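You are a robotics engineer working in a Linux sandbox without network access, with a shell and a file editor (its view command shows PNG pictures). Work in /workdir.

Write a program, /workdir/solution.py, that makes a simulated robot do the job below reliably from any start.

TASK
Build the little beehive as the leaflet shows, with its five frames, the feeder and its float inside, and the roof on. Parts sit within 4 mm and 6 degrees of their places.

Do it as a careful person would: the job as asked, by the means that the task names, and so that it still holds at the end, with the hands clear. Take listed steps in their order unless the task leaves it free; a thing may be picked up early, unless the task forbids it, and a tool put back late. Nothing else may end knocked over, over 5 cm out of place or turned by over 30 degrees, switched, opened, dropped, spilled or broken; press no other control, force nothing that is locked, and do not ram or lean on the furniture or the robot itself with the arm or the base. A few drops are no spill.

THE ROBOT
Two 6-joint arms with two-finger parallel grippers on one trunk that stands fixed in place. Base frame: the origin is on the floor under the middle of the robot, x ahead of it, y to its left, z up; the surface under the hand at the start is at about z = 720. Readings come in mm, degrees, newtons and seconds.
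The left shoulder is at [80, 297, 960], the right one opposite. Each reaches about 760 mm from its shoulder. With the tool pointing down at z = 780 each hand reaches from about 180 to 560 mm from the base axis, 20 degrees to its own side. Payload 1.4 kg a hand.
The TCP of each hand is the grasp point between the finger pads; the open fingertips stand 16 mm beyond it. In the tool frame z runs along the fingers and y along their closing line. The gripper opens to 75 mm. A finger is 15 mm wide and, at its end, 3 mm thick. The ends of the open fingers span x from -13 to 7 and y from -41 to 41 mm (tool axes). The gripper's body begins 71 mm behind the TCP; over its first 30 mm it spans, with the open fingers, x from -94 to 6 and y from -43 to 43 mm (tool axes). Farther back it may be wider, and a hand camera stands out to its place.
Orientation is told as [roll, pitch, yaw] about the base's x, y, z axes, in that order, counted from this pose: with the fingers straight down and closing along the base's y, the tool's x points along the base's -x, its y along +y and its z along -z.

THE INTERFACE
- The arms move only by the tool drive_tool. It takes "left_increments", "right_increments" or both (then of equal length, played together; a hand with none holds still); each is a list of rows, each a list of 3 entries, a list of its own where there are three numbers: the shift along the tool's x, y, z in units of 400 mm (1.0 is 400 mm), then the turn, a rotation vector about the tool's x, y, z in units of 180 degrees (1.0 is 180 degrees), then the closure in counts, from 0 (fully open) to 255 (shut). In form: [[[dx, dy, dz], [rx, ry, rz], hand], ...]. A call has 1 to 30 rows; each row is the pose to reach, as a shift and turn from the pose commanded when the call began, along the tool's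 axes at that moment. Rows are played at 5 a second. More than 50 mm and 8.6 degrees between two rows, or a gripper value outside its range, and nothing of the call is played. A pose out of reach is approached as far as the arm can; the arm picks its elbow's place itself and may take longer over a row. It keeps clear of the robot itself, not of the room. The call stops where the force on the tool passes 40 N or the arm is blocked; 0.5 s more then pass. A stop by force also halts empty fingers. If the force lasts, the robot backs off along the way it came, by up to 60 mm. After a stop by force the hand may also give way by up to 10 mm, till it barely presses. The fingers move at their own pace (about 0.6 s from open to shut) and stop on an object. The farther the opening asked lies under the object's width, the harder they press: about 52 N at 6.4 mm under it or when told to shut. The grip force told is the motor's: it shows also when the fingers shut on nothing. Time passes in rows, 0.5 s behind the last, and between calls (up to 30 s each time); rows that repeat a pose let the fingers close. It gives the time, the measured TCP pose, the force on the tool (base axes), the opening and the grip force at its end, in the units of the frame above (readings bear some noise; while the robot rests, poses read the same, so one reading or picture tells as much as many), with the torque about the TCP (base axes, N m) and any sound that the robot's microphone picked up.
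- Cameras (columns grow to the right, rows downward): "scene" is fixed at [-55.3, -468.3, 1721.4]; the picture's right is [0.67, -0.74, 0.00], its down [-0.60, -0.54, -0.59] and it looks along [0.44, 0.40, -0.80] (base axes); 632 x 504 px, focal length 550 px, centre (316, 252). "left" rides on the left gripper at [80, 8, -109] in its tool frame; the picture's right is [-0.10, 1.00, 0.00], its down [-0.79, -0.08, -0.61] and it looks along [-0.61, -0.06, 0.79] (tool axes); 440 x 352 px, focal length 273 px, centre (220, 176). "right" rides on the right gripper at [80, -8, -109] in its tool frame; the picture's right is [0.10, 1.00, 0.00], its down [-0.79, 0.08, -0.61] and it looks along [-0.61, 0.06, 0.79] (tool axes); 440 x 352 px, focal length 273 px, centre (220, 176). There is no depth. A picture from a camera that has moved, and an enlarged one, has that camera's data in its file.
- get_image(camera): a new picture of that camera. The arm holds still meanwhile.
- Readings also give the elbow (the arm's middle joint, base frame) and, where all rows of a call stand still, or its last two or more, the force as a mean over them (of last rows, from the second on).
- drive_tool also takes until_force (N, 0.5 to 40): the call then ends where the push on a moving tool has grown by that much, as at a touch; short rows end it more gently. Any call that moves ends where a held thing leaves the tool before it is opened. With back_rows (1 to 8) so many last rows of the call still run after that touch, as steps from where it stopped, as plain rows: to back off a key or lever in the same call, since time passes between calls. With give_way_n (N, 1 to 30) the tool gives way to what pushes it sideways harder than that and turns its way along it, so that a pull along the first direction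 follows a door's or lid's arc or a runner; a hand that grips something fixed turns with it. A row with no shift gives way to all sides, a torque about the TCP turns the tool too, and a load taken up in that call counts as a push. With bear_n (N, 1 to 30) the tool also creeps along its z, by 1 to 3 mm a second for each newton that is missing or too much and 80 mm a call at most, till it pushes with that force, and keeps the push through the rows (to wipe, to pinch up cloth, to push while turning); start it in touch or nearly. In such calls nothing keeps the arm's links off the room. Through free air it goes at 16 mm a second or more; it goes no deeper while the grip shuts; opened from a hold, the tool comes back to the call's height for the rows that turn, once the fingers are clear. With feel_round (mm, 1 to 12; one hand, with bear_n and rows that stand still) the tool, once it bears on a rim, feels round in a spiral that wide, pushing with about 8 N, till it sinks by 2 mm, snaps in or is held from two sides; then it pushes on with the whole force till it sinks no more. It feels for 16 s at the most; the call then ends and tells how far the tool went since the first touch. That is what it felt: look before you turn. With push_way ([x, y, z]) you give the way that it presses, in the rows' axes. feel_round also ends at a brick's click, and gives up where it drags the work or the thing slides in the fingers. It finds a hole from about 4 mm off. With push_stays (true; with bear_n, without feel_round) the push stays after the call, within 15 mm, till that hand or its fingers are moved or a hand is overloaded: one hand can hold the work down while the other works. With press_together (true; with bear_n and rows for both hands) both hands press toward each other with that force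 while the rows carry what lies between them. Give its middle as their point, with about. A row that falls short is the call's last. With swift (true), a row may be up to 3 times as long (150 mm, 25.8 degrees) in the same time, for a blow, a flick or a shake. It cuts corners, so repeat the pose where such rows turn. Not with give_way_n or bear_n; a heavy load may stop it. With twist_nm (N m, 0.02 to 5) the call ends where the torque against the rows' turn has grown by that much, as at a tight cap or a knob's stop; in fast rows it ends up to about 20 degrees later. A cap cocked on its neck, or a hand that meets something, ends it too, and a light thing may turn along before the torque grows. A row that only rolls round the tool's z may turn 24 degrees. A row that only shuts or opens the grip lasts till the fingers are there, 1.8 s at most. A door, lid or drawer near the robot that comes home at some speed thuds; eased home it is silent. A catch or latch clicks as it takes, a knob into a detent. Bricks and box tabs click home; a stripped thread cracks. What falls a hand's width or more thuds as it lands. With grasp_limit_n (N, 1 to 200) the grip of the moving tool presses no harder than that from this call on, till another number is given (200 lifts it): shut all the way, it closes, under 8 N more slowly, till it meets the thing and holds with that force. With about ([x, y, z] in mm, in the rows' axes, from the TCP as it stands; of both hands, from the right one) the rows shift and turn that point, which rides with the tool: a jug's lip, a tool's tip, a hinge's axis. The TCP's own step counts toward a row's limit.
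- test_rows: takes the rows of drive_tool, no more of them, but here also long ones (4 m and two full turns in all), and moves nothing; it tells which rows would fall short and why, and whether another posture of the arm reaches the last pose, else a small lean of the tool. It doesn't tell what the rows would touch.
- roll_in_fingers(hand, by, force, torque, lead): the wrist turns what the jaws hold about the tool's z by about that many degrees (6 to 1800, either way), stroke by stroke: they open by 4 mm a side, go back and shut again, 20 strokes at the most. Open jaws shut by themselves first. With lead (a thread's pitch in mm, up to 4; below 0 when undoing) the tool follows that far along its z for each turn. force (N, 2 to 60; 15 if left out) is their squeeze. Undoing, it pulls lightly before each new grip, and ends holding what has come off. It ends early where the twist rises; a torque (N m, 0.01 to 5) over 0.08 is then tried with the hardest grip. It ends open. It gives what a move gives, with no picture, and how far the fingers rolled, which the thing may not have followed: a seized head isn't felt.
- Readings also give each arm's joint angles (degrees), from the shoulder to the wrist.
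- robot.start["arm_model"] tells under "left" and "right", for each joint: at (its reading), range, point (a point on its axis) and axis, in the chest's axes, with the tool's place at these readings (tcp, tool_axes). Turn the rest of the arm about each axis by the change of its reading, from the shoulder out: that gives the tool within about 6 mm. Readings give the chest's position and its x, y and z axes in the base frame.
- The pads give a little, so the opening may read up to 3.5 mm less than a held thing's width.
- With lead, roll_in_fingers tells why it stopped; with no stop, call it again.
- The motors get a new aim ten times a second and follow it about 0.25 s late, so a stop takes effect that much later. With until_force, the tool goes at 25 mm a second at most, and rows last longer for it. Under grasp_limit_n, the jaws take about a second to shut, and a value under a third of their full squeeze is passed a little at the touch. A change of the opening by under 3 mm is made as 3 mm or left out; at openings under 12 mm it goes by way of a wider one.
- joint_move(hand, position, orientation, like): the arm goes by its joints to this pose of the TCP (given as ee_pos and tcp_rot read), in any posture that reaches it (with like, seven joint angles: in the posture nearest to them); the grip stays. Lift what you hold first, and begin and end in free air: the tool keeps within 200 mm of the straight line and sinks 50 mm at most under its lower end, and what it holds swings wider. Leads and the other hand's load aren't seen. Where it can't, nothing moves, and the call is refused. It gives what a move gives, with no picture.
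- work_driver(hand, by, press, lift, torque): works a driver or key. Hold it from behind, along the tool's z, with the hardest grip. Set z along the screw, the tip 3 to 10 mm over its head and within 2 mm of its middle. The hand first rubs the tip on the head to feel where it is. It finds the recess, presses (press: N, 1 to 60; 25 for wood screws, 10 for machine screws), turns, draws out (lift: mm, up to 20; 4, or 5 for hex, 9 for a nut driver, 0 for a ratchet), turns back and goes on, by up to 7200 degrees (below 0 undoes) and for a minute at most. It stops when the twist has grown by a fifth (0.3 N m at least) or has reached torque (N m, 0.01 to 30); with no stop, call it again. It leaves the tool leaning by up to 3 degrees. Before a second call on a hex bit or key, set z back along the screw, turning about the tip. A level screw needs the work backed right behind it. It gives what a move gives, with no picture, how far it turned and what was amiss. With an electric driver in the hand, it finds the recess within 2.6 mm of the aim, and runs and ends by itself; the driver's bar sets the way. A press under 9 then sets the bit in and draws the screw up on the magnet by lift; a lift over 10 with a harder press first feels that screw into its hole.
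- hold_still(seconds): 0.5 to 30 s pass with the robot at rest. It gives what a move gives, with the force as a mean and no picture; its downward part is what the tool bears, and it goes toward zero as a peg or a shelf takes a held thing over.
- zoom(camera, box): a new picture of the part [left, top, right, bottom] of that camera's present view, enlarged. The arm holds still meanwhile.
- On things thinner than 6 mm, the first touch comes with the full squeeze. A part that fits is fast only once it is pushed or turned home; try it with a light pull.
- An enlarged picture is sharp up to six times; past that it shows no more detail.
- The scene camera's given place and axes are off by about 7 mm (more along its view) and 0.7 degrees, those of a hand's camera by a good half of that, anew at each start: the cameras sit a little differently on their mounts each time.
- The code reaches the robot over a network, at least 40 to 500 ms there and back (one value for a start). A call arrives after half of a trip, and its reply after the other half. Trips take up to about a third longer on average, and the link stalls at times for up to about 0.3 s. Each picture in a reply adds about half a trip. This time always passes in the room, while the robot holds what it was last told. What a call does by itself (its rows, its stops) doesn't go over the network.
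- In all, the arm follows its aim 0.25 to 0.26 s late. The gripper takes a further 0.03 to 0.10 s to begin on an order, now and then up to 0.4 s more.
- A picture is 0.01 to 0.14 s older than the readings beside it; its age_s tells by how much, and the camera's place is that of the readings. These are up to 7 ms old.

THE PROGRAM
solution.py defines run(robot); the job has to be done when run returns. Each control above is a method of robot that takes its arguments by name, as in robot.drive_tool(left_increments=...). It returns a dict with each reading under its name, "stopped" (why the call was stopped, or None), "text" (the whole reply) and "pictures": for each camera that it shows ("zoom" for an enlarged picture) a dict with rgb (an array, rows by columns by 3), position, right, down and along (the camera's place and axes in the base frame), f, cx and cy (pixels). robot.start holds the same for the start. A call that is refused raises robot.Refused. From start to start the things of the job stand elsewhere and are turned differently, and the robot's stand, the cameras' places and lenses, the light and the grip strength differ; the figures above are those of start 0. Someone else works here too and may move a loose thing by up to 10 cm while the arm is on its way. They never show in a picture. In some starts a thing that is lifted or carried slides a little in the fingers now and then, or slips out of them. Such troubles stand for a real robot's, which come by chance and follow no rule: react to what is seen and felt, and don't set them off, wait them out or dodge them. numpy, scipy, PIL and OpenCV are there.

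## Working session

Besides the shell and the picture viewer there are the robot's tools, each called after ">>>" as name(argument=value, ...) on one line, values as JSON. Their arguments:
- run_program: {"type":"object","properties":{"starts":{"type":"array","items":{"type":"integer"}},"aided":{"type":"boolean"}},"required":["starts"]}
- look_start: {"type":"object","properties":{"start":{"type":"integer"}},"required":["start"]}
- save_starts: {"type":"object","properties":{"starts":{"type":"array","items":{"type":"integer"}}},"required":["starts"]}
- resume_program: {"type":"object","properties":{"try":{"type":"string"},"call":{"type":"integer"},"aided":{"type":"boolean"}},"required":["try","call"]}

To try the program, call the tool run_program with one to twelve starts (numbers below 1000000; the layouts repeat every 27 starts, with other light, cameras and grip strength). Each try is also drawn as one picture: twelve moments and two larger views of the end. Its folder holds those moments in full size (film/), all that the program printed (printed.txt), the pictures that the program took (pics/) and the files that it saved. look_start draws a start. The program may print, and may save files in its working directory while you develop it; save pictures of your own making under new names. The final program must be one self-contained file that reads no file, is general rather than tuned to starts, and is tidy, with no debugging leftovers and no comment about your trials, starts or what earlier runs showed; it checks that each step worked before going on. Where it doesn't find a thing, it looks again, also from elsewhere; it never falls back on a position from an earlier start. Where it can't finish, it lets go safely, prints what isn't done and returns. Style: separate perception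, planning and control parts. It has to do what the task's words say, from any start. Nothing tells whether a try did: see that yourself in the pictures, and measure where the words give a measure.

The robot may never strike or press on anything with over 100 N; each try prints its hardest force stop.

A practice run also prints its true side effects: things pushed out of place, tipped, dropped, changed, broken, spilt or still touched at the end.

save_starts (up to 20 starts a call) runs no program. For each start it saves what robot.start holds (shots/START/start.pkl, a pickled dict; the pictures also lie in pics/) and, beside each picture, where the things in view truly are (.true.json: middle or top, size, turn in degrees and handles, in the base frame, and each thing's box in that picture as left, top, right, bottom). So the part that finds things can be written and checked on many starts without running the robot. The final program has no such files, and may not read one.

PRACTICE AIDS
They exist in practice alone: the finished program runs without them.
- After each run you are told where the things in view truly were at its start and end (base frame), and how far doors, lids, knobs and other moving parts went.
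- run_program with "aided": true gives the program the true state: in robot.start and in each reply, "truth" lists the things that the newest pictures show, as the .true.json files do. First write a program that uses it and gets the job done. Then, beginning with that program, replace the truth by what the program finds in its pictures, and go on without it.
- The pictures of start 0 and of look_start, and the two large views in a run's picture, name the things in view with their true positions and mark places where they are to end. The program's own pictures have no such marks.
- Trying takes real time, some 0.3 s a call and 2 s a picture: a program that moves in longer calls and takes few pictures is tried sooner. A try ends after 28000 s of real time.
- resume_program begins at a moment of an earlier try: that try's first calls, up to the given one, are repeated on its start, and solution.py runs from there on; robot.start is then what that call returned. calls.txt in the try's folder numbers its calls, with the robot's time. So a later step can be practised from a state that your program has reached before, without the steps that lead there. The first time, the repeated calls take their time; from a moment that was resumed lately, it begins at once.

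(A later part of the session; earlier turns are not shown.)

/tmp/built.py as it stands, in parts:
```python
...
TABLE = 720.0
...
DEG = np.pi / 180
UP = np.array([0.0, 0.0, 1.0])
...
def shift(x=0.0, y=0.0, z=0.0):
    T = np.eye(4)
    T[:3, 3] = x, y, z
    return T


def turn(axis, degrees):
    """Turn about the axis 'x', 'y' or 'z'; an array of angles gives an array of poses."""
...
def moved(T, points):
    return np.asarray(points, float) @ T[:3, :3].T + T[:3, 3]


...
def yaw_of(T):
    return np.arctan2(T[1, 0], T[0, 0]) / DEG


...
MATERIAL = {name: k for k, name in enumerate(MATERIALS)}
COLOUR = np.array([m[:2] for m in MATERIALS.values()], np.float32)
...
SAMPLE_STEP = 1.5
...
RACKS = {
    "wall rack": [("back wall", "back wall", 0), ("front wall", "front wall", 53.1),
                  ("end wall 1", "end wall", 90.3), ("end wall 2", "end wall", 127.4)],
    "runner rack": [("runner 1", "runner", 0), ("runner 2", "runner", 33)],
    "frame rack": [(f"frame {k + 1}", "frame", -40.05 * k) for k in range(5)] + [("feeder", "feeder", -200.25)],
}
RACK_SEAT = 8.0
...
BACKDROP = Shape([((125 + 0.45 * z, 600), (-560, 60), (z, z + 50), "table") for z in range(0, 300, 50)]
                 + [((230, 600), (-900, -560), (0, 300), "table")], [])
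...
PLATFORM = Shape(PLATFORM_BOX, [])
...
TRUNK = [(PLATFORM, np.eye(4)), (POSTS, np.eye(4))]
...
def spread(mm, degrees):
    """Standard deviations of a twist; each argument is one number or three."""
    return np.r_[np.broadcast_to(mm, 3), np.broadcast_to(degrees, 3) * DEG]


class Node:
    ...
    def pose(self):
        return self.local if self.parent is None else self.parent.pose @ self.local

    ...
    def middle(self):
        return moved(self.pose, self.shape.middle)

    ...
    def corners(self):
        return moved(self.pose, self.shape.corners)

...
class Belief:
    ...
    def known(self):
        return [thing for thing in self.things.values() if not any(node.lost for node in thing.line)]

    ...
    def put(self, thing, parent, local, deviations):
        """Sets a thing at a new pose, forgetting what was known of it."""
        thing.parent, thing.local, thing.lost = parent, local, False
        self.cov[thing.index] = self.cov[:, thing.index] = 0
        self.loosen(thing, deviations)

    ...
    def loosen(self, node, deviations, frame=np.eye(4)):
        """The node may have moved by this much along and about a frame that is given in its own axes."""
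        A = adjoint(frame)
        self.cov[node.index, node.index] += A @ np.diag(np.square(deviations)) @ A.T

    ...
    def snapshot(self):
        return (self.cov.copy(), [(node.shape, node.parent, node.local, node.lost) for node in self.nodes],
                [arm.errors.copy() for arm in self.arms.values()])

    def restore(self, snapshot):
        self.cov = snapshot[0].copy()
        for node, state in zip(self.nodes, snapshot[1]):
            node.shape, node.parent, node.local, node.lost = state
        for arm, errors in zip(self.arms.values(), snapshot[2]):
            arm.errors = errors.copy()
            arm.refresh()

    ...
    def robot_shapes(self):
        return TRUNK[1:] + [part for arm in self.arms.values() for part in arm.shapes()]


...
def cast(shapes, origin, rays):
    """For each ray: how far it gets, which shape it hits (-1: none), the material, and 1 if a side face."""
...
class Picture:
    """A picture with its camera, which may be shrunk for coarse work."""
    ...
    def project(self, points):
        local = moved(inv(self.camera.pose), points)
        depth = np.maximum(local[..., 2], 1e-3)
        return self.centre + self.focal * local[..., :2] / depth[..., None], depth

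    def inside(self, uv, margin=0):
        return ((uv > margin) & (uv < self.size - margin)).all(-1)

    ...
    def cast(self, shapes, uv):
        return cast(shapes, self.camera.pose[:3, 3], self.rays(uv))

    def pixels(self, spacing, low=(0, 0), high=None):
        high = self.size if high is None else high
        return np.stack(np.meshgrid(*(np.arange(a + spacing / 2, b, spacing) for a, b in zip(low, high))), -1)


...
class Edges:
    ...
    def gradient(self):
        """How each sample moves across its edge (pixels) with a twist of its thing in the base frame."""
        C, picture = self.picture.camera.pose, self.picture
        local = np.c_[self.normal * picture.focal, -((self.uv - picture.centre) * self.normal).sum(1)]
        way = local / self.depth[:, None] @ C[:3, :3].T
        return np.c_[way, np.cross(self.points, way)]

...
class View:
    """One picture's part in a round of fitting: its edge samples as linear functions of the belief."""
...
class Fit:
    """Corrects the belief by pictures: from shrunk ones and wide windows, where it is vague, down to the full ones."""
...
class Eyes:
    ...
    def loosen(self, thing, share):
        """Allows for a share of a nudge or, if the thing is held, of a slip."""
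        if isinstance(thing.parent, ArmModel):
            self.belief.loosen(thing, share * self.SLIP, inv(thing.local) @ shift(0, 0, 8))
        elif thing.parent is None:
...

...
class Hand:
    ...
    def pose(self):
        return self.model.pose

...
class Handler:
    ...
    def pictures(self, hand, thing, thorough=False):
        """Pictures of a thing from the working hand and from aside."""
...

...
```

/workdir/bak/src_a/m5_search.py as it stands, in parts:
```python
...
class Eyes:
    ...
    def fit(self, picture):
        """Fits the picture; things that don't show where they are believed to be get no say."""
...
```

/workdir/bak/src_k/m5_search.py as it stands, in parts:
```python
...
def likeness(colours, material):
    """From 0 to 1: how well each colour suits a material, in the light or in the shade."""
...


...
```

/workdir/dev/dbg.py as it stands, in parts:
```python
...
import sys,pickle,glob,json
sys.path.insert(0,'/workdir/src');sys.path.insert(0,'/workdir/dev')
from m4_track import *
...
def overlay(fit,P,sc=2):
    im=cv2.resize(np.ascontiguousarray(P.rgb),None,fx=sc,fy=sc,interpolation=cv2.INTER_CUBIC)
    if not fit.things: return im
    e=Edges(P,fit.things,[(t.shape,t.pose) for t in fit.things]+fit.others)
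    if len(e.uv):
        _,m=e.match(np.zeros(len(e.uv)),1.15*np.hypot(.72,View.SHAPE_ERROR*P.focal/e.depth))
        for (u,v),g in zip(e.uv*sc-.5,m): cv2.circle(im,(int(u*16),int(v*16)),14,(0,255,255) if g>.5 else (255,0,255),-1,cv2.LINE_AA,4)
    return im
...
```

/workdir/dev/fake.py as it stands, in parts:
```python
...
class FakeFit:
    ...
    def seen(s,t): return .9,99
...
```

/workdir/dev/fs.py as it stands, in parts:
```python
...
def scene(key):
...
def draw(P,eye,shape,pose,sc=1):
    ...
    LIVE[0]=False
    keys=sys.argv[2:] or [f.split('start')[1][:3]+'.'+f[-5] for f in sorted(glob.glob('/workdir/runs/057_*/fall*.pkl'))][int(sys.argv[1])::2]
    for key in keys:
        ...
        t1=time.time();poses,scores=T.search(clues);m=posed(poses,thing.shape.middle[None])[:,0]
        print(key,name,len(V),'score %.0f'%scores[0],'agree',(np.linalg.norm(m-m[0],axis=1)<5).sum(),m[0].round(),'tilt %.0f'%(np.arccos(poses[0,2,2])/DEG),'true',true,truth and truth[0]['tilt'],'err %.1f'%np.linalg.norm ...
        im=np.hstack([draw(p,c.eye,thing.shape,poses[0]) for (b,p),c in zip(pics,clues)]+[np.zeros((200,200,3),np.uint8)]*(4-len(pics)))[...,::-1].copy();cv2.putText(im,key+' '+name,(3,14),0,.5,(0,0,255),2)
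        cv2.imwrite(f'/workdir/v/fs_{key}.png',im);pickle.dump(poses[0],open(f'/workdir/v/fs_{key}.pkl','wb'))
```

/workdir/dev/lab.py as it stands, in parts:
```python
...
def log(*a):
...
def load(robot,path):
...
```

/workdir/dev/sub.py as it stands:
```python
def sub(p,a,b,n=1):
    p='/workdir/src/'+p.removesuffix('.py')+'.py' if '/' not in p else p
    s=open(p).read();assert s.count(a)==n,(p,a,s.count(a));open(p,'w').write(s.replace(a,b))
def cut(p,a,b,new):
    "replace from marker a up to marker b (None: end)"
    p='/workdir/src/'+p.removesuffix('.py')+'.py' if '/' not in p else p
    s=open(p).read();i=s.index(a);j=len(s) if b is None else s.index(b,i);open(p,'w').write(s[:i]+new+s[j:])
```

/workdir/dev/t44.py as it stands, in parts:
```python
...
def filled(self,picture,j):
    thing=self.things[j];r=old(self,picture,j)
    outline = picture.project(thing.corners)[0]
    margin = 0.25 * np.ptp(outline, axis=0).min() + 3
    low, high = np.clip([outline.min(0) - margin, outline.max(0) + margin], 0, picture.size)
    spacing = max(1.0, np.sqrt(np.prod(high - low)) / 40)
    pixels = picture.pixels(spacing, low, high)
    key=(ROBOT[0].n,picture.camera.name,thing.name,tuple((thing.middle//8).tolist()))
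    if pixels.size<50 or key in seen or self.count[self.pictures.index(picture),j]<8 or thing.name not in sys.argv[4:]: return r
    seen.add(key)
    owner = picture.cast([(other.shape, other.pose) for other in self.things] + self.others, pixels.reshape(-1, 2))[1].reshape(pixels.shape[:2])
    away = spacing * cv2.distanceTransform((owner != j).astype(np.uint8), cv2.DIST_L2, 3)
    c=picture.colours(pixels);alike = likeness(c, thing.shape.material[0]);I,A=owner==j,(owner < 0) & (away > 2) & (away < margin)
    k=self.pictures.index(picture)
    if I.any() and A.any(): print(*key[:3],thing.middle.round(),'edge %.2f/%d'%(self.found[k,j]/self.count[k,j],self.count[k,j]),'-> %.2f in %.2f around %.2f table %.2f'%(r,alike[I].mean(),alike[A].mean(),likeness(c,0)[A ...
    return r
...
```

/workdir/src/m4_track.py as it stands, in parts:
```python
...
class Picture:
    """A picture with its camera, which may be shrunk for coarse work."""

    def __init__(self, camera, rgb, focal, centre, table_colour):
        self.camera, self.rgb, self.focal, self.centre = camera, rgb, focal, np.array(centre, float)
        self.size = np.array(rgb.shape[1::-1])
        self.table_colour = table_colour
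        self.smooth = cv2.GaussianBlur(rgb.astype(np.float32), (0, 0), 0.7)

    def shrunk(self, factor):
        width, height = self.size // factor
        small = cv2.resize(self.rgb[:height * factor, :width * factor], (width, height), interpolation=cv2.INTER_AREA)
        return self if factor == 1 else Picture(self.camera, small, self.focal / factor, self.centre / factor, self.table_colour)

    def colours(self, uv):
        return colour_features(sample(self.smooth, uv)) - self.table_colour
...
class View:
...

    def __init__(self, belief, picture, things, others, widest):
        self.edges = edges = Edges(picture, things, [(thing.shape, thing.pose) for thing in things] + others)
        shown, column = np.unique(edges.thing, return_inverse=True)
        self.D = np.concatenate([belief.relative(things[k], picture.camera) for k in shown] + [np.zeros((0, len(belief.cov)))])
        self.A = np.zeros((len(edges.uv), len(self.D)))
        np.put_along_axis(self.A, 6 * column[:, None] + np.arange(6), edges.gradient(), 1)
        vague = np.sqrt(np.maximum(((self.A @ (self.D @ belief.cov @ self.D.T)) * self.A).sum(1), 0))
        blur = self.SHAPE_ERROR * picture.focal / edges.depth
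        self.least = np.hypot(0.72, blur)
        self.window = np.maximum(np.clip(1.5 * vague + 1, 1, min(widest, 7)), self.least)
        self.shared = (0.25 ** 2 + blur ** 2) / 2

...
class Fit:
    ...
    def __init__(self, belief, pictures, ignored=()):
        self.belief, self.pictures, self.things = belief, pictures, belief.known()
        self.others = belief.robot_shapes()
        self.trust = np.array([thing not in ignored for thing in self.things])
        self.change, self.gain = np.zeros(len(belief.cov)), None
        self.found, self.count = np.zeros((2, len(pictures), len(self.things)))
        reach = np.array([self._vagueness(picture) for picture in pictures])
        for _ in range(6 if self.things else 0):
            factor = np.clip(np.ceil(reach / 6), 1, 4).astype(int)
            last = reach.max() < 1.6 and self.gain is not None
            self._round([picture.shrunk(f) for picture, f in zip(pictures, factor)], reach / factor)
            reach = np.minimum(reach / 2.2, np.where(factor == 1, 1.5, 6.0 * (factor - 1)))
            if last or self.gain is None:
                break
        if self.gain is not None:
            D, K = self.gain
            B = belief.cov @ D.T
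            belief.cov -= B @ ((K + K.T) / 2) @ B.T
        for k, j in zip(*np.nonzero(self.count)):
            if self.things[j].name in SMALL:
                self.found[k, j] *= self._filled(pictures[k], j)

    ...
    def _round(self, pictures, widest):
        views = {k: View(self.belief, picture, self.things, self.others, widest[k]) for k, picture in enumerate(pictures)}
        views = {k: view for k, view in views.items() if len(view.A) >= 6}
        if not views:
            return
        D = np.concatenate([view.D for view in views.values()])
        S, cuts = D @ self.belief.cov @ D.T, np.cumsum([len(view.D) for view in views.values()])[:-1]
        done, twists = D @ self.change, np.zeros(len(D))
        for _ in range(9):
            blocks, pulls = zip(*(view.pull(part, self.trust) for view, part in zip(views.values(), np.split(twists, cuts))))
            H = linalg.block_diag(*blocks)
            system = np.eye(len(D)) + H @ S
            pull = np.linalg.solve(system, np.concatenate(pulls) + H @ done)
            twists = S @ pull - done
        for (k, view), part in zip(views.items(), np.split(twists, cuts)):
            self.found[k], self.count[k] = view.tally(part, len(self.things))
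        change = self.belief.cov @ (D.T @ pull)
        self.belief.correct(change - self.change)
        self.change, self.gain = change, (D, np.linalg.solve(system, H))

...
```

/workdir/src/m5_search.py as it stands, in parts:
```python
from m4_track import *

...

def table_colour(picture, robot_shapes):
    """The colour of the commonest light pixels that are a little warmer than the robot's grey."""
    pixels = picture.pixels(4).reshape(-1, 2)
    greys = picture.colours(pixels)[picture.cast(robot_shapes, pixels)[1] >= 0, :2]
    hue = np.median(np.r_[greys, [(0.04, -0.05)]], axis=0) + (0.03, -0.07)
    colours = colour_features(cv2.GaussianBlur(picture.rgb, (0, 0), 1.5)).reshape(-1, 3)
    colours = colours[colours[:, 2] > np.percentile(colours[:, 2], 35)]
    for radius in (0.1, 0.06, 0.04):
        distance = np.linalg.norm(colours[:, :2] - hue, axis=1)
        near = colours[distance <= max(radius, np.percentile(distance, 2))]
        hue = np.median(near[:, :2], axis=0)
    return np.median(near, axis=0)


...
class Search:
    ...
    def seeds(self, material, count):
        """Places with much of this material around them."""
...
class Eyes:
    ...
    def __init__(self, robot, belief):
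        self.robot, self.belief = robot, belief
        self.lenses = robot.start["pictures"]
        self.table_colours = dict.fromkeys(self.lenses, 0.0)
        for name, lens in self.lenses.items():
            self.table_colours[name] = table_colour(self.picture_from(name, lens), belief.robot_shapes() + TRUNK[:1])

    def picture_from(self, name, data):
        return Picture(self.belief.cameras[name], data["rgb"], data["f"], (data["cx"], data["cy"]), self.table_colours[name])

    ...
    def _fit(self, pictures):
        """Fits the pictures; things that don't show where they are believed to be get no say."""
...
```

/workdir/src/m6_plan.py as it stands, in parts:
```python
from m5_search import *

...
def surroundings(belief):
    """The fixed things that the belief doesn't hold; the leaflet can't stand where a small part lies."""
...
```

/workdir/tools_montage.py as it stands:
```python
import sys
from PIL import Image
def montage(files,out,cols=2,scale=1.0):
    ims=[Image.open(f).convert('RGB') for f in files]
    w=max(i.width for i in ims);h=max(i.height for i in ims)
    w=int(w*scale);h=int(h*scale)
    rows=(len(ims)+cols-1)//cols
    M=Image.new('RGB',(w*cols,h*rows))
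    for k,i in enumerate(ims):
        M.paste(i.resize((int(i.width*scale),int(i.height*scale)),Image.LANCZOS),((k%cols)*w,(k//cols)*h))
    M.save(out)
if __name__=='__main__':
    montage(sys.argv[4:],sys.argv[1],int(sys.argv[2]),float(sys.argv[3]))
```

View /workdir/v/a.png

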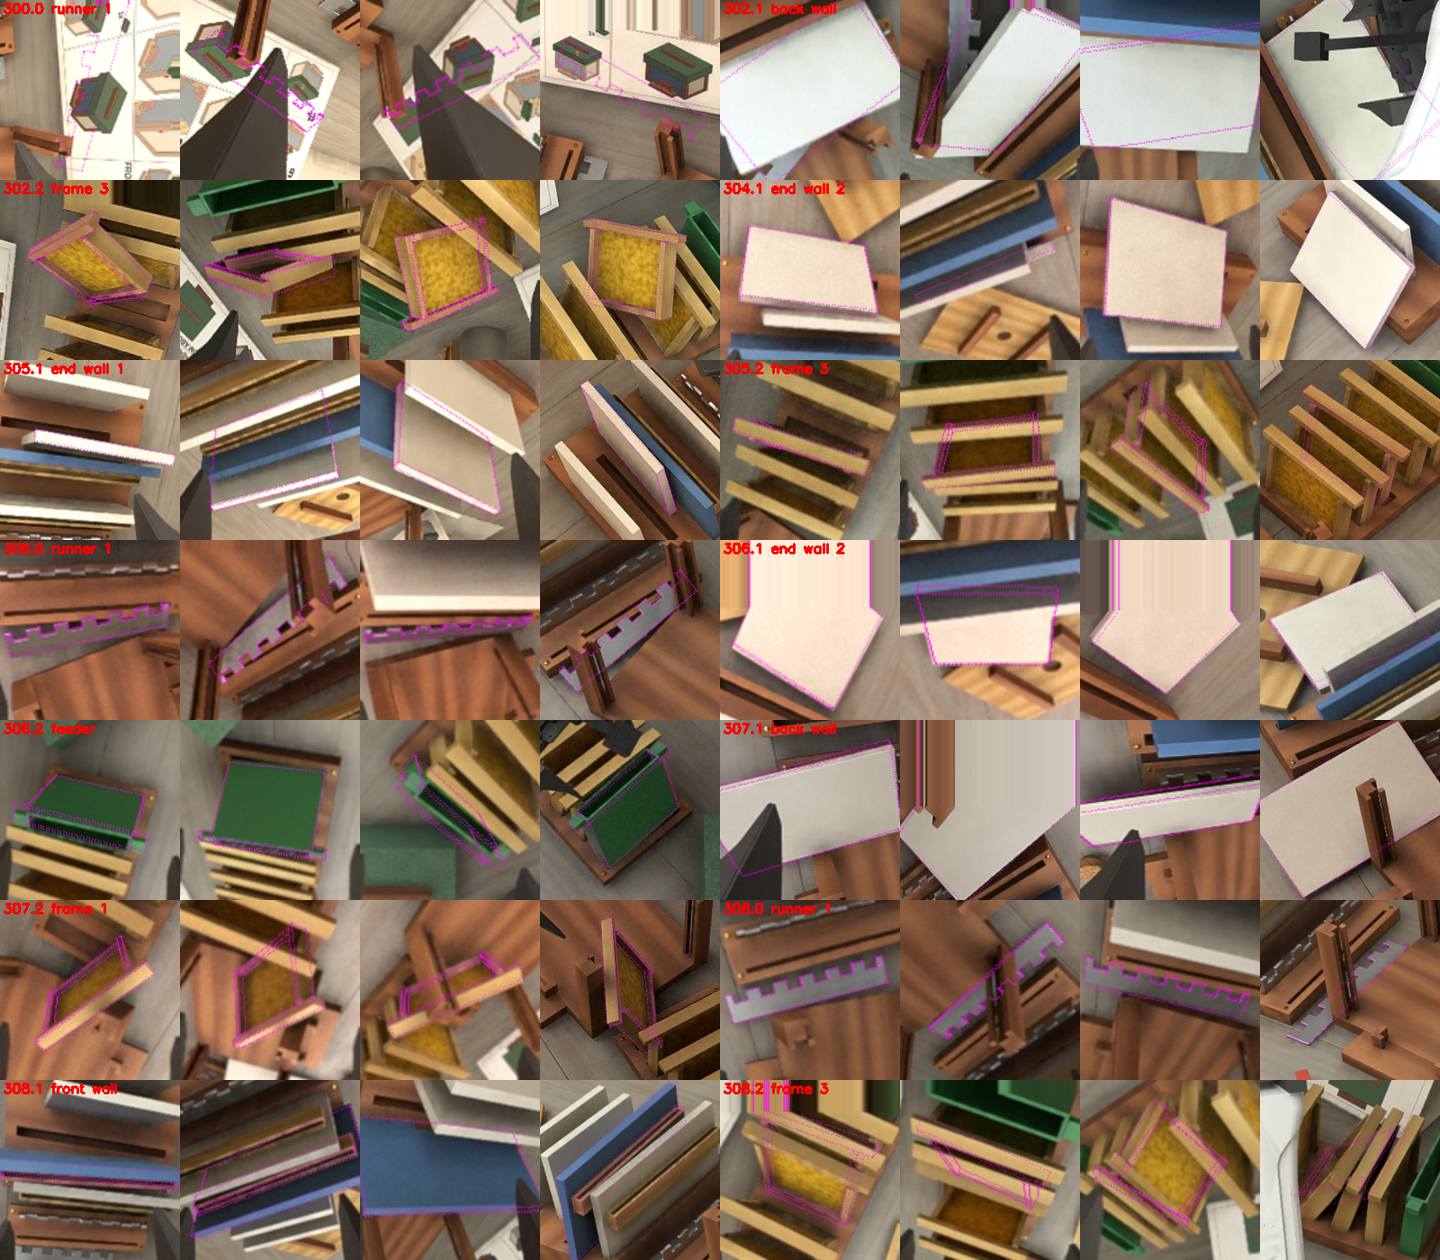

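```bash
cd /workdir; cp -r src bak/src_p; python3 - <<'E'
import sys;sys.path.insert(0,'/workdir/dev')
from sub import *
sub('m4_track','''    """A picture with its camera, which may be shrunk for coarse work."""

    def __init__(self, camera, rgb, focal, centre, table_colour):
        self.camera, self.rgb, self.focal, self.centre = camera, rgb, focal, np.array(centre, float)
        self.size = np.array(rgb.shape[1::-1])
        self.table_colour = table_colour
''','''    """A picture with its camera and the robot's shapes as they stood; it may be shrunk for coarse work."""

    def __init__(self, camera, rgb, focal, centre, table_colour, robot):
        self.camera, self.rgb, self.focal, self.centre = camera, rgb, focal, np.array(centre, float)
        self.size = np.array(rgb.shape[1::-1])
        self.table_colour, self.robot = table_colour, robot
''')
sub('m4_track',"self.centre / factor, self.table_colour)","self.centre / factor, self.table_colour, self.robot)")
sub('m4_track',"def __init__(self, belief, picture, things, others, widest):","def __init__(self, belief, picture, things, widest):")
sub('m4_track',"for thing in things] + others)","for thing in things] + picture.robot)")
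sub('m4_track',"        self.others = belief.robot_shapes()\n","")
sub('m4_track',"for other in self.things] + self.others, pixels","for other in self.things] + picture.robot, pixels")
sub('m4_track',"View(self.belief, picture, self.things, self.others, widest[k])","View(self.belief, picture, self.things, widest[k])")
sub('m5_search','''def table_colour(picture, robot_shapes):''','''def table_colour(picture):''')
sub('m5_search',"picture.cast(robot_shapes, pixels)","picture.cast(picture.robot + TRUNK[:1], pixels)")
sub('m5_search',"table_colour(self.picture_from(name, lens), belief.robot_shapes() + TRUNK[:1])","table_colour(self.picture_from(name, lens))")
sub('m5_search','''        return Picture(self.belief.cameras[name], data["rgb"], data["f"], (data["cx"], data["cy"]), self.table_colours[name])''',
'''        lens = data["f"], (data["cx"], data["cy"])
        return Picture(self.belief.cameras[name], data["rgb"], *lens, self.table_colours[name], self.belief.robot_shapes())''')
sub('/workdir/dev/dbg.py',"+fit.others)","+P.robot)")
E
grep -n "Picture(\|\.others" dev/*.py | grep -v "^dev/t[0-9]" | cut -c1-200
cat > src/m5b_fallen.py <<'E'
from m5_search import *

# ======================================================================================
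# Perception 4: finding a part from a rack that has fallen and may lie or lean in any way.
# Many poses at which it would rest on the known things are tried against a few pictures.
# ======================================================================================


def posed(poses, points):
    """Points, or a set of points for each pose, at each of many poses."""
    return points @ poses[:, :3, :3].transpose(0, 2, 1) + poses[:, None, :3, 3]


class Aspects:
    """What shows of a shape from each of many sides: samples of its faces with their area, and of its edges with their length."""

    SAMPLES = 64

    def __init__(self, shape):
        rise, bearing = np.linspace(-1, 1, 300), 2.4 * np.arange(300)
        self.ways = np.c_[np.sqrt(1 - rise ** 2)[:, None] * np.c_[np.cos(bearing), np.sin(bearing)], rise]
        self.middle, radius = shape.middle, np.linalg.norm(shape.corners[0] - shape.middle)
        across = np.random.default_rng(0).uniform(-radius, radius, (3000, 2))
        aloft, rows = shift(0, 0, 5000), []
        for way in self.ways:
            eye, rays = shape.middle + 600 * way, across @ linalg.null_space(way[None]).T - 600 * way
            depth, owner, material, _ = cast([(shape, aloft)], moved(aloft, eye), rays)
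            hits = np.nonzero(owner == 0)[0]
            shown = np.nonzero(cast([(shape, aloft)], moved(aloft, eye), shape.points - eye)[0] > 0.998)[0]
            faces, edges = np.resize(hits, self.SAMPLES), shown[np.linspace(0, len(shown) - 1, self.SAMPLES).astype(int)]
            area, length = (2 * radius) ** 2 * len(hits) / len(rays), SAMPLE_STEP * np.linalg.norm(np.cross(shape.along[shown], way), axis=1).sum()
            rows.append((eye + depth[faces, None] * rays[faces], material[faces], area, shape.points[edges], shape.along[edges], length))
        self.faces, self.material, self.area, self.edges, self.along, self.length = (np.array(column) for column in zip(*rows))


class Clues:
    """What a picture shows beyond what the known things explain: each material's colour, and edges of eight directions."""

    BLURS = COARSE, MEDIUM, FINE = 9, 4, 1.5

    def __init__(self, picture, known, near):
        self.picture, pixels = picture, picture.pixels(1)
        shapes = known + picture.robot
        self.depth, owner, material, side = (value.reshape(pixels.shape[:2]) for value in picture.cast(shapes, pixels.reshape(-1, 2)))
        telling = np.array([shape is not BACKDROP for shape, _ in shapes] + [True])[owner]
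        colours, scale = picture.colours(pixels), picture.focal / picture.project(near)[1]

        def widened(image, mm):
            return cv2.dilate(np.float32(image), np.ones((1 + 2 * round(mm * scale),) * 2))

        def blurred(image, mm):
            return cv2.GaussianBlur(np.float32(image), (0, 0), mm * scale)

        alike = [likeness(colours, m) for m in MATERIAL.values()]
        explained = np.max([alike[m] * widened(material == m, 2) for m in np.unique(material)], axis=0)
        drawing = blurred(COLOUR[material, side] + 0.3 * (owner % 3)[..., None], 0.7 / scale)
        lines = [seen * (1 - 0.6 * widened(drawn, 2)) for seen, drawn in zip(self._lines(colours * [1.5, 1.5, 1]), self._lines(drawing))]
        self.hues = {mm: telling * np.array([blurred(np.log((image + 0.08) / (explained + 0.15)), mm / 2) for image in alike]) for mm in self.BLURS}
        self.lines = {mm: telling * np.array([blurred(widened(image, mm / 2), 0.6 * mm) - 0.4 for image in lines]) for mm in self.BLURS}

    @staticmethod
    def _lines(colours):
        down, right = np.gradient(colours, axis=(0, 1))
        slopes = np.array([np.linalg.norm(np.cos(angle) * down - np.sin(angle) * right, axis=2) for angle in np.arange(8) * np.pi / 8])
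        return np.clip((slopes - 2 * np.roll(slopes, 4, axis=0)) / 0.05, 0, 1)

    def _read(self, images, layers, uv, depth):
        """The mean value of these layers at each pose's samples; hidden samples count nothing."""
        u, v = np.moveaxis(np.clip(uv, 0, self.picture.size - 1).astype(int), -1, 0)
        return (images[layers, v, u] * (self.picture.inside(uv) & (depth < self.depth[v, u] + 5))).mean(1)

    def support(self, aspects, poses, blur):
        """How well the picture bears out a shape at each of these poses."""
        toward = self.picture.camera.pose[:3, 3] - posed(poses, aspects.middle[None])
        k = ((toward @ poses[:, :3, :3])[:, 0] @ aspects.ways.T).argmax(1)
        faces, edges, ahead = (self.picture.project(posed(poses, points))
                               for points in (aspects.faces[k], aspects.edges[k], aspects.edges[k] + aspects.along[k]))
        direction = np.round(np.arctan2(*(ahead[0] - edges[0]).T[::-1]).T * 8 / np.pi).astype(int) % 8
        return (aspects.area[k] * self._read(self.hues[blur], aspects.material[k], *faces)
                + 12 * aspects.length[k] * self._read(self.lines[blur], direction, *edges))


class Tumble:
    """The search for a part that has fallen from about where it was last known."""

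    CELL, CELLS = 2.0, 400

    def __init__(self, belief, thing, pictures, backdrop):
        self.shape, self.near, self.yaw = thing.shape, thing.middle, yaw_of(thing.pose)
        self.aspects, self.chance = Aspects(thing.shape), np.random.default_rng(0)
        things = [other for other in belief.known() if other.shape is not PLATFORM]
        shapes = [(other.shape, other.pose) for other in things]
        self.clues = [Clues(picture, shapes + TRUNK[:1] + backdrop, np.r_[self.near[:2], TABLE + 40]) for picture in pictures]
        steps = self.CELL * (np.arange(self.CELLS) - self.CELLS / 2)
        rays = np.stack(np.meshgrid(steps, steps, [-1e6], indexing="ij"), -1).reshape(-1, 3) / 1e6
        depth, owner, _, _ = (value.reshape(self.CELLS, -1) for value in cast(shapes, self.near + 1e6 * UP, rays))
        tops, slotted = np.maximum(self.near[2] + 1e6 - depth, TABLE), np.array([other.name in RACKS for other in things] + [False])[owner]
        self.grounds = cv2.erode(np.where(slotted, TABLE + RACK_SEAT, tops), np.ones((3, 3))), cv2.dilate(tops, np.ones((3, 3)))

    def _rested(self, poses):
        """The poses raised or lowered till they rest on something; the part may reach into a rack's slots."""
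        points = posed(poses, self.shape.points[::len(self.shape.points) // 80])
        i, j = np.clip((points - self.near)[..., :2] / self.CELL + (self.CELLS + 1) / 2, 0, self.CELLS - 1).astype(int).transpose(2, 0, 1)
        poses[:, 2, 3] += np.clip(0, *((ground[i, j] - points[..., 2]).max(1) for ground in self.grounds))
        return poses

    def _seeds(self, count):
        """Poses at random: lying flat, leaning, or turned anyhow."""
        uniform, normal = (functools.partial(draw, size=count) for draw in (self.chance.uniform, self.chance.normal))
        flat, wild = uniform() < 0.3, uniform() < 0.15
        roll = np.where(flat, 90 * np.sign(normal()), np.where(wild, uniform(-180, 180), normal(0, 45)))
        poses = turn("z", self.yaw + normal(0, 20 + 70 * (flat | wild))) @ turn("y", ~flat * normal(0, 8 + 50 * wild)) @ turn("x", roll)
        poses[:, :3, 3] = self.near - poses[:, :3, :3] @ self.shape.middle + normal(0, [[55], [55], [200]], size=(3, count)).T
        return self._rested(poses)

    def _shaken(self, poses, size):
        """The poses moved at random by about this many mm and degrees."""
        amounts = self.chance.normal(0, size, (6, len(poses))) * self.chance.integers(2, size=(6, len(poses)))
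        pivots = posed(poses, self.chance.uniform(*self.shape.bounds, (len(poses), 1, 3)))
        change = turn("z", amounts[3]) @ turn("y", amounts[4]) @ turn("x", amounts[5])
        change[:, :3, 3] = (pivots - posed(change, pivots))[:, 0] + amounts[:3].T
        return self._rested(change @ poses)

    def _scores(self, poses, blur):
        return sum(clues.support(self.aspects, poses, blur) for clues in self.clues)

    def _climb(self, poses, blur, rounds, tries, kept):
        """Improves each pose by chance, and keeps so many of the best that are unlike each other."""
        for _ in range(rounds):
            trials = np.stack([poses] + [self._shaken(poses, blur * self.chance.uniform(0.2, 1.5)) for _ in range(tries)])
            scores = self._scores(trials.reshape(-1, 4, 4), blur).reshape(tries + 1, -1)
            poses = trials[scores.argmax(0), np.arange(len(poses))][np.argsort(-scores.max(0))]
        marks, chosen = posed(poses, self.shape.corners), []
        for k, mark in enumerate(marks):
            if len(chosen) < kept and (np.abs(marks[chosen] - mark).max((1, 2)) > 5 + blur).all():
                chosen.append(k)
        return poses[chosen]

    def guesses(self):
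        """The likeliest few poses. A part looks much the same turned round or over, so that is tried too."""
        batches = (self._seeds(5000) for _ in range(12))
        poses = np.concatenate([seeds[np.argsort(-self._scores(seeds, Clues.COARSE))[:150]] for seeds in batches])
        for blur, rounds, tries, kept in ((Clues.COARSE, 8, 2, 300), (Clues.COARSE, 12, 6, 120), (Clues.MEDIUM, 20, 10, 12)):
            poses = self._climb(poses, blur, rounds, tries, kept)
        flips = shift(*self.shape.middle) @ turn("z", [[0], [180]]) @ turn("y", [0, 90, 180, 270]) @ shift(*-self.shape.middle)
        poses = self._climb(self._rested((poses[:, None, None] @ flips).reshape(-1, 4, 4)), Clues.MEDIUM, 30, 10, 25)
        return self._climb(poses, Clues.FINE, 50, 20, 10)
E
sed -i 's/^from m5_search import \*/from m5b_fallen import */' src/m6_plan.py
cat > dev/fs2.py <<'E'
from fs import *
import m5b_fallen as M
LIVE[0]=False
class Still:
    def __init__(s,cam): s.pose,s.name=cam.pose,cam.name
    def jacobian(s,n): return np.zeros((6,n))
keys=sys.argv[2:] or [f.split('start')[1][:3]+'.'+f[-5] for f in sorted(glob.glob('/workdir/runs/057_*/fall*.pkl'))][int(sys.argv[1])::2]
for key in keys:
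    t0=time.time();name,held,V,true,truth=scene(key)
    if not V: continue
    for b,P in V:
        for p in P: p.robot=b.belief.robot_shapes();p.camera=Still(p.camera)
    pics=[P[0] for b,P in V]+[min((P[1] for b,P in V),key=lambda p:(p.cast(p.robot,p.pixels(10).reshape(-1,2))[1]>=0).mean())]
    B=V[-1][0];thing=B.things[name];thing.local=held;T=M.Tumble(B.belief,thing,pics,surroundings(B.belief)[1:]);G=T.guesses();t1=time.time()
    before=B.belief.snapshot();R=[]
    for g in G:
        B.belief.restore(before);B.belief.put(thing,None,g,spread(2,3));f=B.eyes._fit(pics);R.append((*f.seen([thing]),thing.pose,T._scores(thing.pose[None],1.5)[0],T._scores(g[None],1.5)[0]))
    best=max(R,key=lambda r:(r[0]-.4)*r[1]);p=best[2];m=moved(p,thing.shape.middle)
    print(key,name,m.round(),'tilt %.0f'%(np.arccos(p[2,2])/DEG),'true',true,truth and truth[0]['tilt'],'t %.0f+%.0f'%(t1-t0,time.time()-t1),'|',' '.join('%s%.2f/%d:%.0f>%.0f(%.0f)'%('*'*(r is best),r[0],r[1],r[4]/1000,r[3]/1000,np.arccos(r[2][2,2])/DEG) for r in R[:10] if r is best or r is R[0] or r is R[1] or r is R[2]),flush=True)
    im=np.hstack([draw(q,q.camera.pose,thing.shape,p) for q in pics])[...,::-1].copy();cv2.putText(im,key+' '+name,(3,14),0,.5,(0,0,255),2);cv2.imwrite(f'/workdir/v/fs_{key}.png',im);pickle.dump(p,open(f'/workdir/v/fs_{key}.pkl','wb'))
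E
cd dev; export OMP_NUM_THREADS=1; (python3 fs2.py 0 > /tmp/a0 2>&1 & python3 fs2.py 1 > /tmp/a1 2>&1; wait); sort /tmp/a0 /tmp/a1
```

```text
dev/geo.py:9:        sh=[(t.shape,t.pose) for t in f.things]+f.others;e=Edges(P,f.things,sh)
dev/plat.py:7:    L=pickle.load(open(f'/workdir/shots/{st}/start.pkl','rb'))['pictures']['scene'];P=Picture(cam,L['rgb'],L['f'],(L['cx'],L['cy']),table_colour(L['rgb']))
dev/replay.py:9:            if p[0]=='pic': return (lambda:Picture(nodes[p[1]],cv2.imdecode(np.frombuffer(p[2],np.uint8),1),p[3],p[4],np.array(p[5],np.float32)))
300.0 runner 1 [425. 294. 722.] tilt 91 true [429.0, 293.0, 722.0] 90 t 17+4 | *0.90/291:15>14(91) 0.90/268:13>13(92) 0.89/183:12>12(84)
300.1 end wall 1 [424. 478. 814.] tilt 0 true [427.0, 477.0, 813.0] 0 t 16+5 | 0.83/273:37>35(180) 0.85/273:35>34(180) 0.84/274:33>29(0) *0.85/279:33>30(0)
300.2 feeder [ 389. -255.  745.] tilt 72 true [393.0, -255.0, 745.0] 71 t 16+6 | 0.78/403:96>92(72) 0.79/393:93>92(72) *0.80/404:90>92(72)
301.1 end wall 2 [383. 587. 750.] tilt 105 true [382.0, 587.0, 750.0] 105 t 16+4 | 0.84/350:53>52(76) 0.84/352:52>49(76) 0.84/353:51>49(75) *0.85/351:47>45(105)
301.2 frame 1 [456. -39. 775.] tilt 27 true (456, -40, 775) 11 t 19+6 | 0.70/397:15>14(27) 0.70/399:15>17(27) *0.72/426:15>17(27)
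302.0 runner 1 [314. 127. 749.] tilt 0 true [322.0, 124.0, 750.0] 0 t 18+5 | *0.80/340:18>16(0) 0.78/346:17>14(1) 0.78/351:17>14(0)
302.1 back wall [344. 187. 765.] tilt 63 true [352.0, 183.0, 765.0] 62 t 18+4 | 0.55/372:84>69(70) 0.56/346:83>72(68) 0.69/280:83>71(67) *0.77/263:81>76(63)
302.2 frame 3 [ 435. -277.  797.] tilt 50 true (443, -280, 797) 0 t 17+10 | 0.76/556:18>19(50) 0.76/557:18>18(50) 0.71/533:17>15(130) *0.77/561:16>18(50)
303.1 front wall [441. 353. 745.] tilt 118 true [444.0, 353.0, 746.0] 119 t 18+4 | 0.70/366:81>72(118) 0.69/361:81>72(118) *0.70/366:77>72(118)
303.2 feeder [ 327. -215.  743.] tilt 76 true [330.0, -215.0, 743.0] 75 t 17+7 | 0.72/349:90>88(75) 0.72/351:90>87(76) 0.71/351:89>87(75) *0.72/367:87>88(76)
304.0 runner 1 [464. 117. 722.] tilt 90 true [468.0, 113.0, 722.0] 90 t 16+4 | 0.91/327:18>16(90) *0.90/333:18>17(90) 0.69/215:10>9(84)
304.1 end wall 2 [453. 392. 771.] tilt 140 true (457, 388, 770) 3 t 16+8 | 0.84/292:49>46(40) *0.85/293:49>48(140) 0.85/291:46>45(140)
304.2 frame 1 [ 502. -185.  775.] tilt 27 true (505, -190, 775) 11 t 16+9 | 0.73/300:17>17(27) 0.67/285:15>14(153) 0.73/293:15>17(27) *0.74/313:12>16(27)
305.1 end wall 1 [395. 370. 814.] tilt 0 true [400.0, 372.0, 814.0] 0 t 15+4 | 0.87/284:38>37(180) 0.87/287:36>26(180) *0.87/288:35>27(0)
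305.2 frame 3 [ 405. -195.  784.] tilt 2 true [409.0, -192.0, 784.0] 0 t 16+5 | 0.72/367:22>20(178) *0.86/390:22>18(2) 0.71/368:22>19(178)
306.0 runner 1 [466. 293. 733.] tilt 65 true [472.0, 298.0, 734.0] 63 t 16+4 | *0.81/364:14>12(65) 0.79/364:13>12(60) 0.80/368:13>11(60)
306.1 end wall 2 [479. 617. 733.] tilt 94 true (486, 622, 733) 0 t 15+3 | 0.82/223:21>20(86) 0.82/225:21>19(94) 0.82/224:19>18(94) *0.82/225:18>19(94)
306.2 feeder [ 495. -211.  779.] tilt 25 true [502.0, -205.0, 779.0] 25 t 16+5 | 0.65/352:56>57(25) 0.65/347:55>58(25) 0.64/353:55>57(25) *0.64/356:48>57(25)
307.1 back wall [443. 211. 749.] tilt 116 true [445.0, 206.0, 748.0] 116 t 17+5 | 0.83/436:37>34(116) *0.83/437:33>34(116) 0.79/465:31>28(64)
307.2 frame 1 [515. -80. 783.] tilt 26 true [517.0, -84.0, 783.0] 26 t 16+7 | *0.75/517:43>40(26) 0.74/505:42>41(26) 0.75/510:42>41(26)
308.0 runner 1 [446. 237. 722.] tilt 90 true [445.0, 236.0, 722.0] 90 t 16+4 | *0.89/262:13>12(90) 0.89/260:12>12(90) 0.89/261:11>11(92)
308.1 front wall [456. 373. 813.] tilt 6 true [454.0, 372.0, 813.0] 6 t 16+4 | 0.76/737:89>74(6) 0.76/737:85>74(6) 0.77/704:70>74(6) *0.77/739:58>73(6)
308.2 frame 3 [ 506. -169.  775.] tilt 26 true (505, -170, 775) 11 t 16+5 | *0.74/236:9>10(26) 0.75/221:9>9(26) 0.67/253:8>6(154)
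309.1 end wall 2 [375. 528. 814.] tilt 0 true [378.0, 528.0, 814.0] 0 t 14+5 | 0.89/343:47>45(0) 0.89/340:44>39(180) 0.89/338:40>35(180) *0.89/343:37>45(0)
309.2 feeder [ 458. -297.  759.] tilt 57 true [461.0, -296.0, 760.0] 56 t 15+3 | 0.73/474:80>78(56) 0.73/478:78>75(56) 0.62/381:70>68(123) *0.73/481:68>77(57)
```

```bash
cd /workdir; python3 tools_montage.py v/a.png 1 1.6 v/fs_301.2.png v/fs_304.2.png v/fs_308.2.png; python3 - <<'E'
import pickle
for k in ('301/fall2','304/fall2','308/fall2'):
    pass
E
grep -h "NOTE" runs/057_start30[148]/log.txt
```

```text
66 NOTE fall end wall 2 h 33 d 4
80 NOTE lies end wall 2 422.7 521.0 862.5 [[382.0, 587.0, 750.0], 90.0, 105]
93 NOTE fall frame 1 h 15 d 10
107 NOTE lies frame 1 455.5 -16.4 834.2 [[455.0, -70.0, 775.0], -90.0, 11]
81 NOTE fall runner 1 h 56 d 90
95 NOTE lies runner 1 468.5 81.3 841.1 [[468.0, 113.0, 722.0], -1.0, 90]
107 NOTE fall end wall 2 h 17 d 9
121 NOTE lies end wall 2 471.2 378.2 851.4 [[475.0, 341.0, 786.0], -90.0, 3]
136 NOTE fall frame 1 h 16 d 4
150 NOTE lies frame 1 503.8 -163.8 832.1 [[505.0, -220.0, 775.0], -90.0, 11]
78 NOTE fall runner 1 h 67 d 50
92 NOTE lies runner 1 448.5 230.9 851.3 [[445.0, 236.0, 722.0], -1.0, 90]
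102 NOTE fall front wall h 85 d 20
116 NOTE lies front wall 463.5 385.3 911.7 [[454.0, 372.0, 813.0], 3.0, 6]
129 NOTE fall frame 3 h 85 d 10
143 NOTE lies frame 3 500.8 -139.2 903.9 [[505.0, -200.0, 775.0], -90.0, 11]
```

View /workdir/v/a.png

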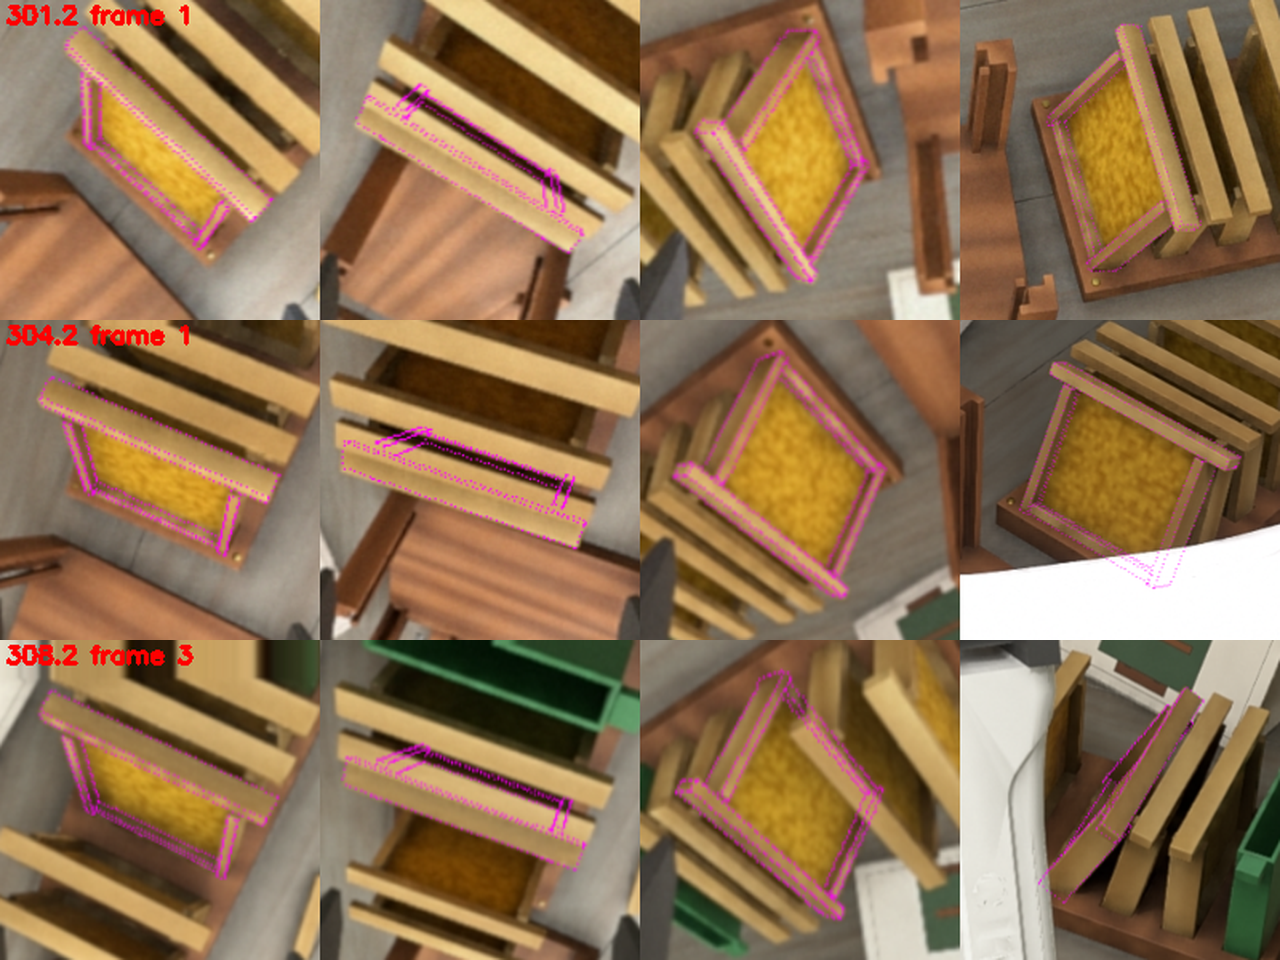

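```bash
cd /workdir; grep -h -B1 "NOTE refound" runs/*/log.txt | grep choose | grep -v -E "cork|float|block|roof|crown" | awk '{$1="";print}' | sort | head -40; cat > dev/fs3.py <<'E'
from fs import *
LIVE[0]=False
class Still:
    def __init__(s,cam): s.pose,s.name=cam.pose,cam.name
    def jacobian(s,n): return np.zeros((6,n))
for key in '301.2 302.2 304.2 305.2 306.2 307.2 308.2 300.1 304.1 308.1'.split():
    name,held,V,true,truth=scene(key)
    for b,P in V:
        for p in P: p.robot=b.belief.robot_shapes();p.camera=Still(p.camera)
    pics=[P[0] for b,P in V]+[min((P[1] for b,P in V),key=lambda p:(p.cast(p.robot,p.pixels(10).reshape(-1,2))[1]>=0).mean())]
    B=V[-1][0];thing=B.things[name];g=pickle.load(open(f'/workdir/v/fs_{key}.pkl','rb'));before=B.belief.snapshot()
    for sd in (3,6):
        B.belief.restore(before);B.belief.put(thing,None,g,spread(1,1.5));mates=[t for t in B.belief.known() if t.parent is B.homes[thing][0]]
        for m in mates: B.belief.loosen(m,spread((0,.5,1),(sd,0,0)))
        f=Fit(B.belief,pics)
        print(key,sd,'%.2f'%f.seen([thing])[0],' '.join('%s %.0f (%.2f)'%(m.name,tw(m.local)[3],f.seen([m])[0]) for m in mates))
E
cd dev; OMP_NUM_THREADS=1 python3 fs3.py
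```

```text
 choose back wall 0.81/597 0.81/601 0.81/597
 choose back wall 0.86/512 0.86/511 0.86/512
 choose back wall 0.86/513 0.86/511 0.86/513
 choose back wall 0.87/688 0.87/690 0.87/687
 choose end wall 2 0.91/303 0.91/303 0.90/304
 choose frame 3 0.82/465 0.82/465 0.81/461
 choose frame 4 0.85/415 0.85/417 0.85/418
 choose frame 5 0.87/113 0.55/128 0.87/113
 choose front wall 0.88/854 0.88/848 0.88/865
 choose runner 1 0.86/68 0.84/65 0.86/66
 choose runner 1 0.87/385 0.81/368 0.86/384
 choose runner 1 0.89/212 0.87/210 0.88/209
 choose runner 2 0.40/191 0.47/180 0.41/181
 choose runner 2 0.83/295 0.84/300 0.84/301
 choose runner 2 0.86/210 0.86/209 0.86/207
 choose runner 2 0.86/277 0.85/281 0.85/279
 choose runner 2 0.89/156 0.89/156 0.89/156
 choose runner 2 0.90/67 0.83/68 0.90/67
 choose runner 2 0.91/318 0.91/316 0.91/319
301.2 3 0.67 frame 2 -2 (0.49) frame 3 0 (0.76) frame 4 0 (0.80) frame 5 0 (0.83) feeder -0 (0.83)
301.2 6 0.65 frame 2 -4 (0.50) frame 3 0 (0.75) frame 4 -0 (0.80) frame 5 -0 (0.83) feeder -0 (0.82)
302.2 3 0.77 frame 1 -0 (0.86) frame 2 0 (0.86) frame 4 1 (0.33) frame 5 -0 (0.81) feeder -0 (0.84)
302.2 6 0.79 frame 1 -0 (0.86) frame 2 -0 (0.86) frame 4 10 (0.80) frame 5 0 (0.85) feeder -0 (0.84)
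304.2 3 0.70 frame 2 -1 (0.48) frame 3 -0 (0.83) frame 4 -0 (0.89) frame 5 -0 (0.90) feeder -0 (0.86)
304.2 6 0.65 frame 2 -1 (0.49) frame 3 -0 (0.83) frame 4 -0 (0.89) frame 5 -0 (0.90) feeder -0 (0.87)
305.2 3 0.85 frame 1 -0 (0.81) frame 2 -0 (0.84) frame 4 0 (0.85) frame 5 0 (0.83) feeder -0 (0.84)
305.2 6 0.85 frame 1 -0 (0.81) frame 2 -0 (0.84) frame 4 0 (0.85) frame 5 0 (0.83) feeder -0 (0.84)
306.2 3 0.73 frame 1 0 (0.72) frame 2 -0 (0.73) frame 3 0 (0.76) frame 4 -0 (0.71) frame 5 -4 (0.18)
306.2 6 0.78 frame 1 -0 (0.72) frame 2 -0 (0.74) frame 3 0 (0.77) frame 4 -0 (0.78) frame 5 -9 (0.72)
307.2 3 0.75 frame 2 0 (0.85) frame 3 0 (0.86) frame 4 -0 (0.83) frame 5 -0 (0.80) feeder -0 (0.86)
307.2 6 0.75 frame 2 -0 (0.85) frame 3 0 (0.86) frame 4 -0 (0.82) frame 5 -0 (0.81) feeder -0 (0.85)
308.2 3 0.73 frame 1 -0 (0.79) frame 2 -0 (0.82) frame 4 -2 (0.44) frame 5 0 (0.73) feeder -0 (0.79)
308.2 6 0.65 frame 1 -0 (0.80) frame 2 0 (0.82) frame 4 -4 (0.43) frame 5 0 (0.73) feeder -0 (0.79)
300.1 3 0.85 back wall -0 (0.84) front wall -0 (0.85) end wall 2 -0 (0.88)
300.1 6 0.85 back wall -0 (0.84) front wall -0 (0.85) end wall 2 -0 (0.88)
304.1 3 0.84 back wall 0 (0.87) front wall 0 (0.77) end wall 1 3 (0.87)
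304.1 6 0.83 back wall 0 (0.87) front wall 0 (0.78) end wall 1 3 (0.86)
308.1 3 0.81 back wall 3 (0.85) end wall 1 -0 (0.85) end wall 2 0 (0.91)
308.1 6 0.81 back wall 3 (0.84) end wall 1 -0 (0.85) end wall 2 0 (0.91)
```

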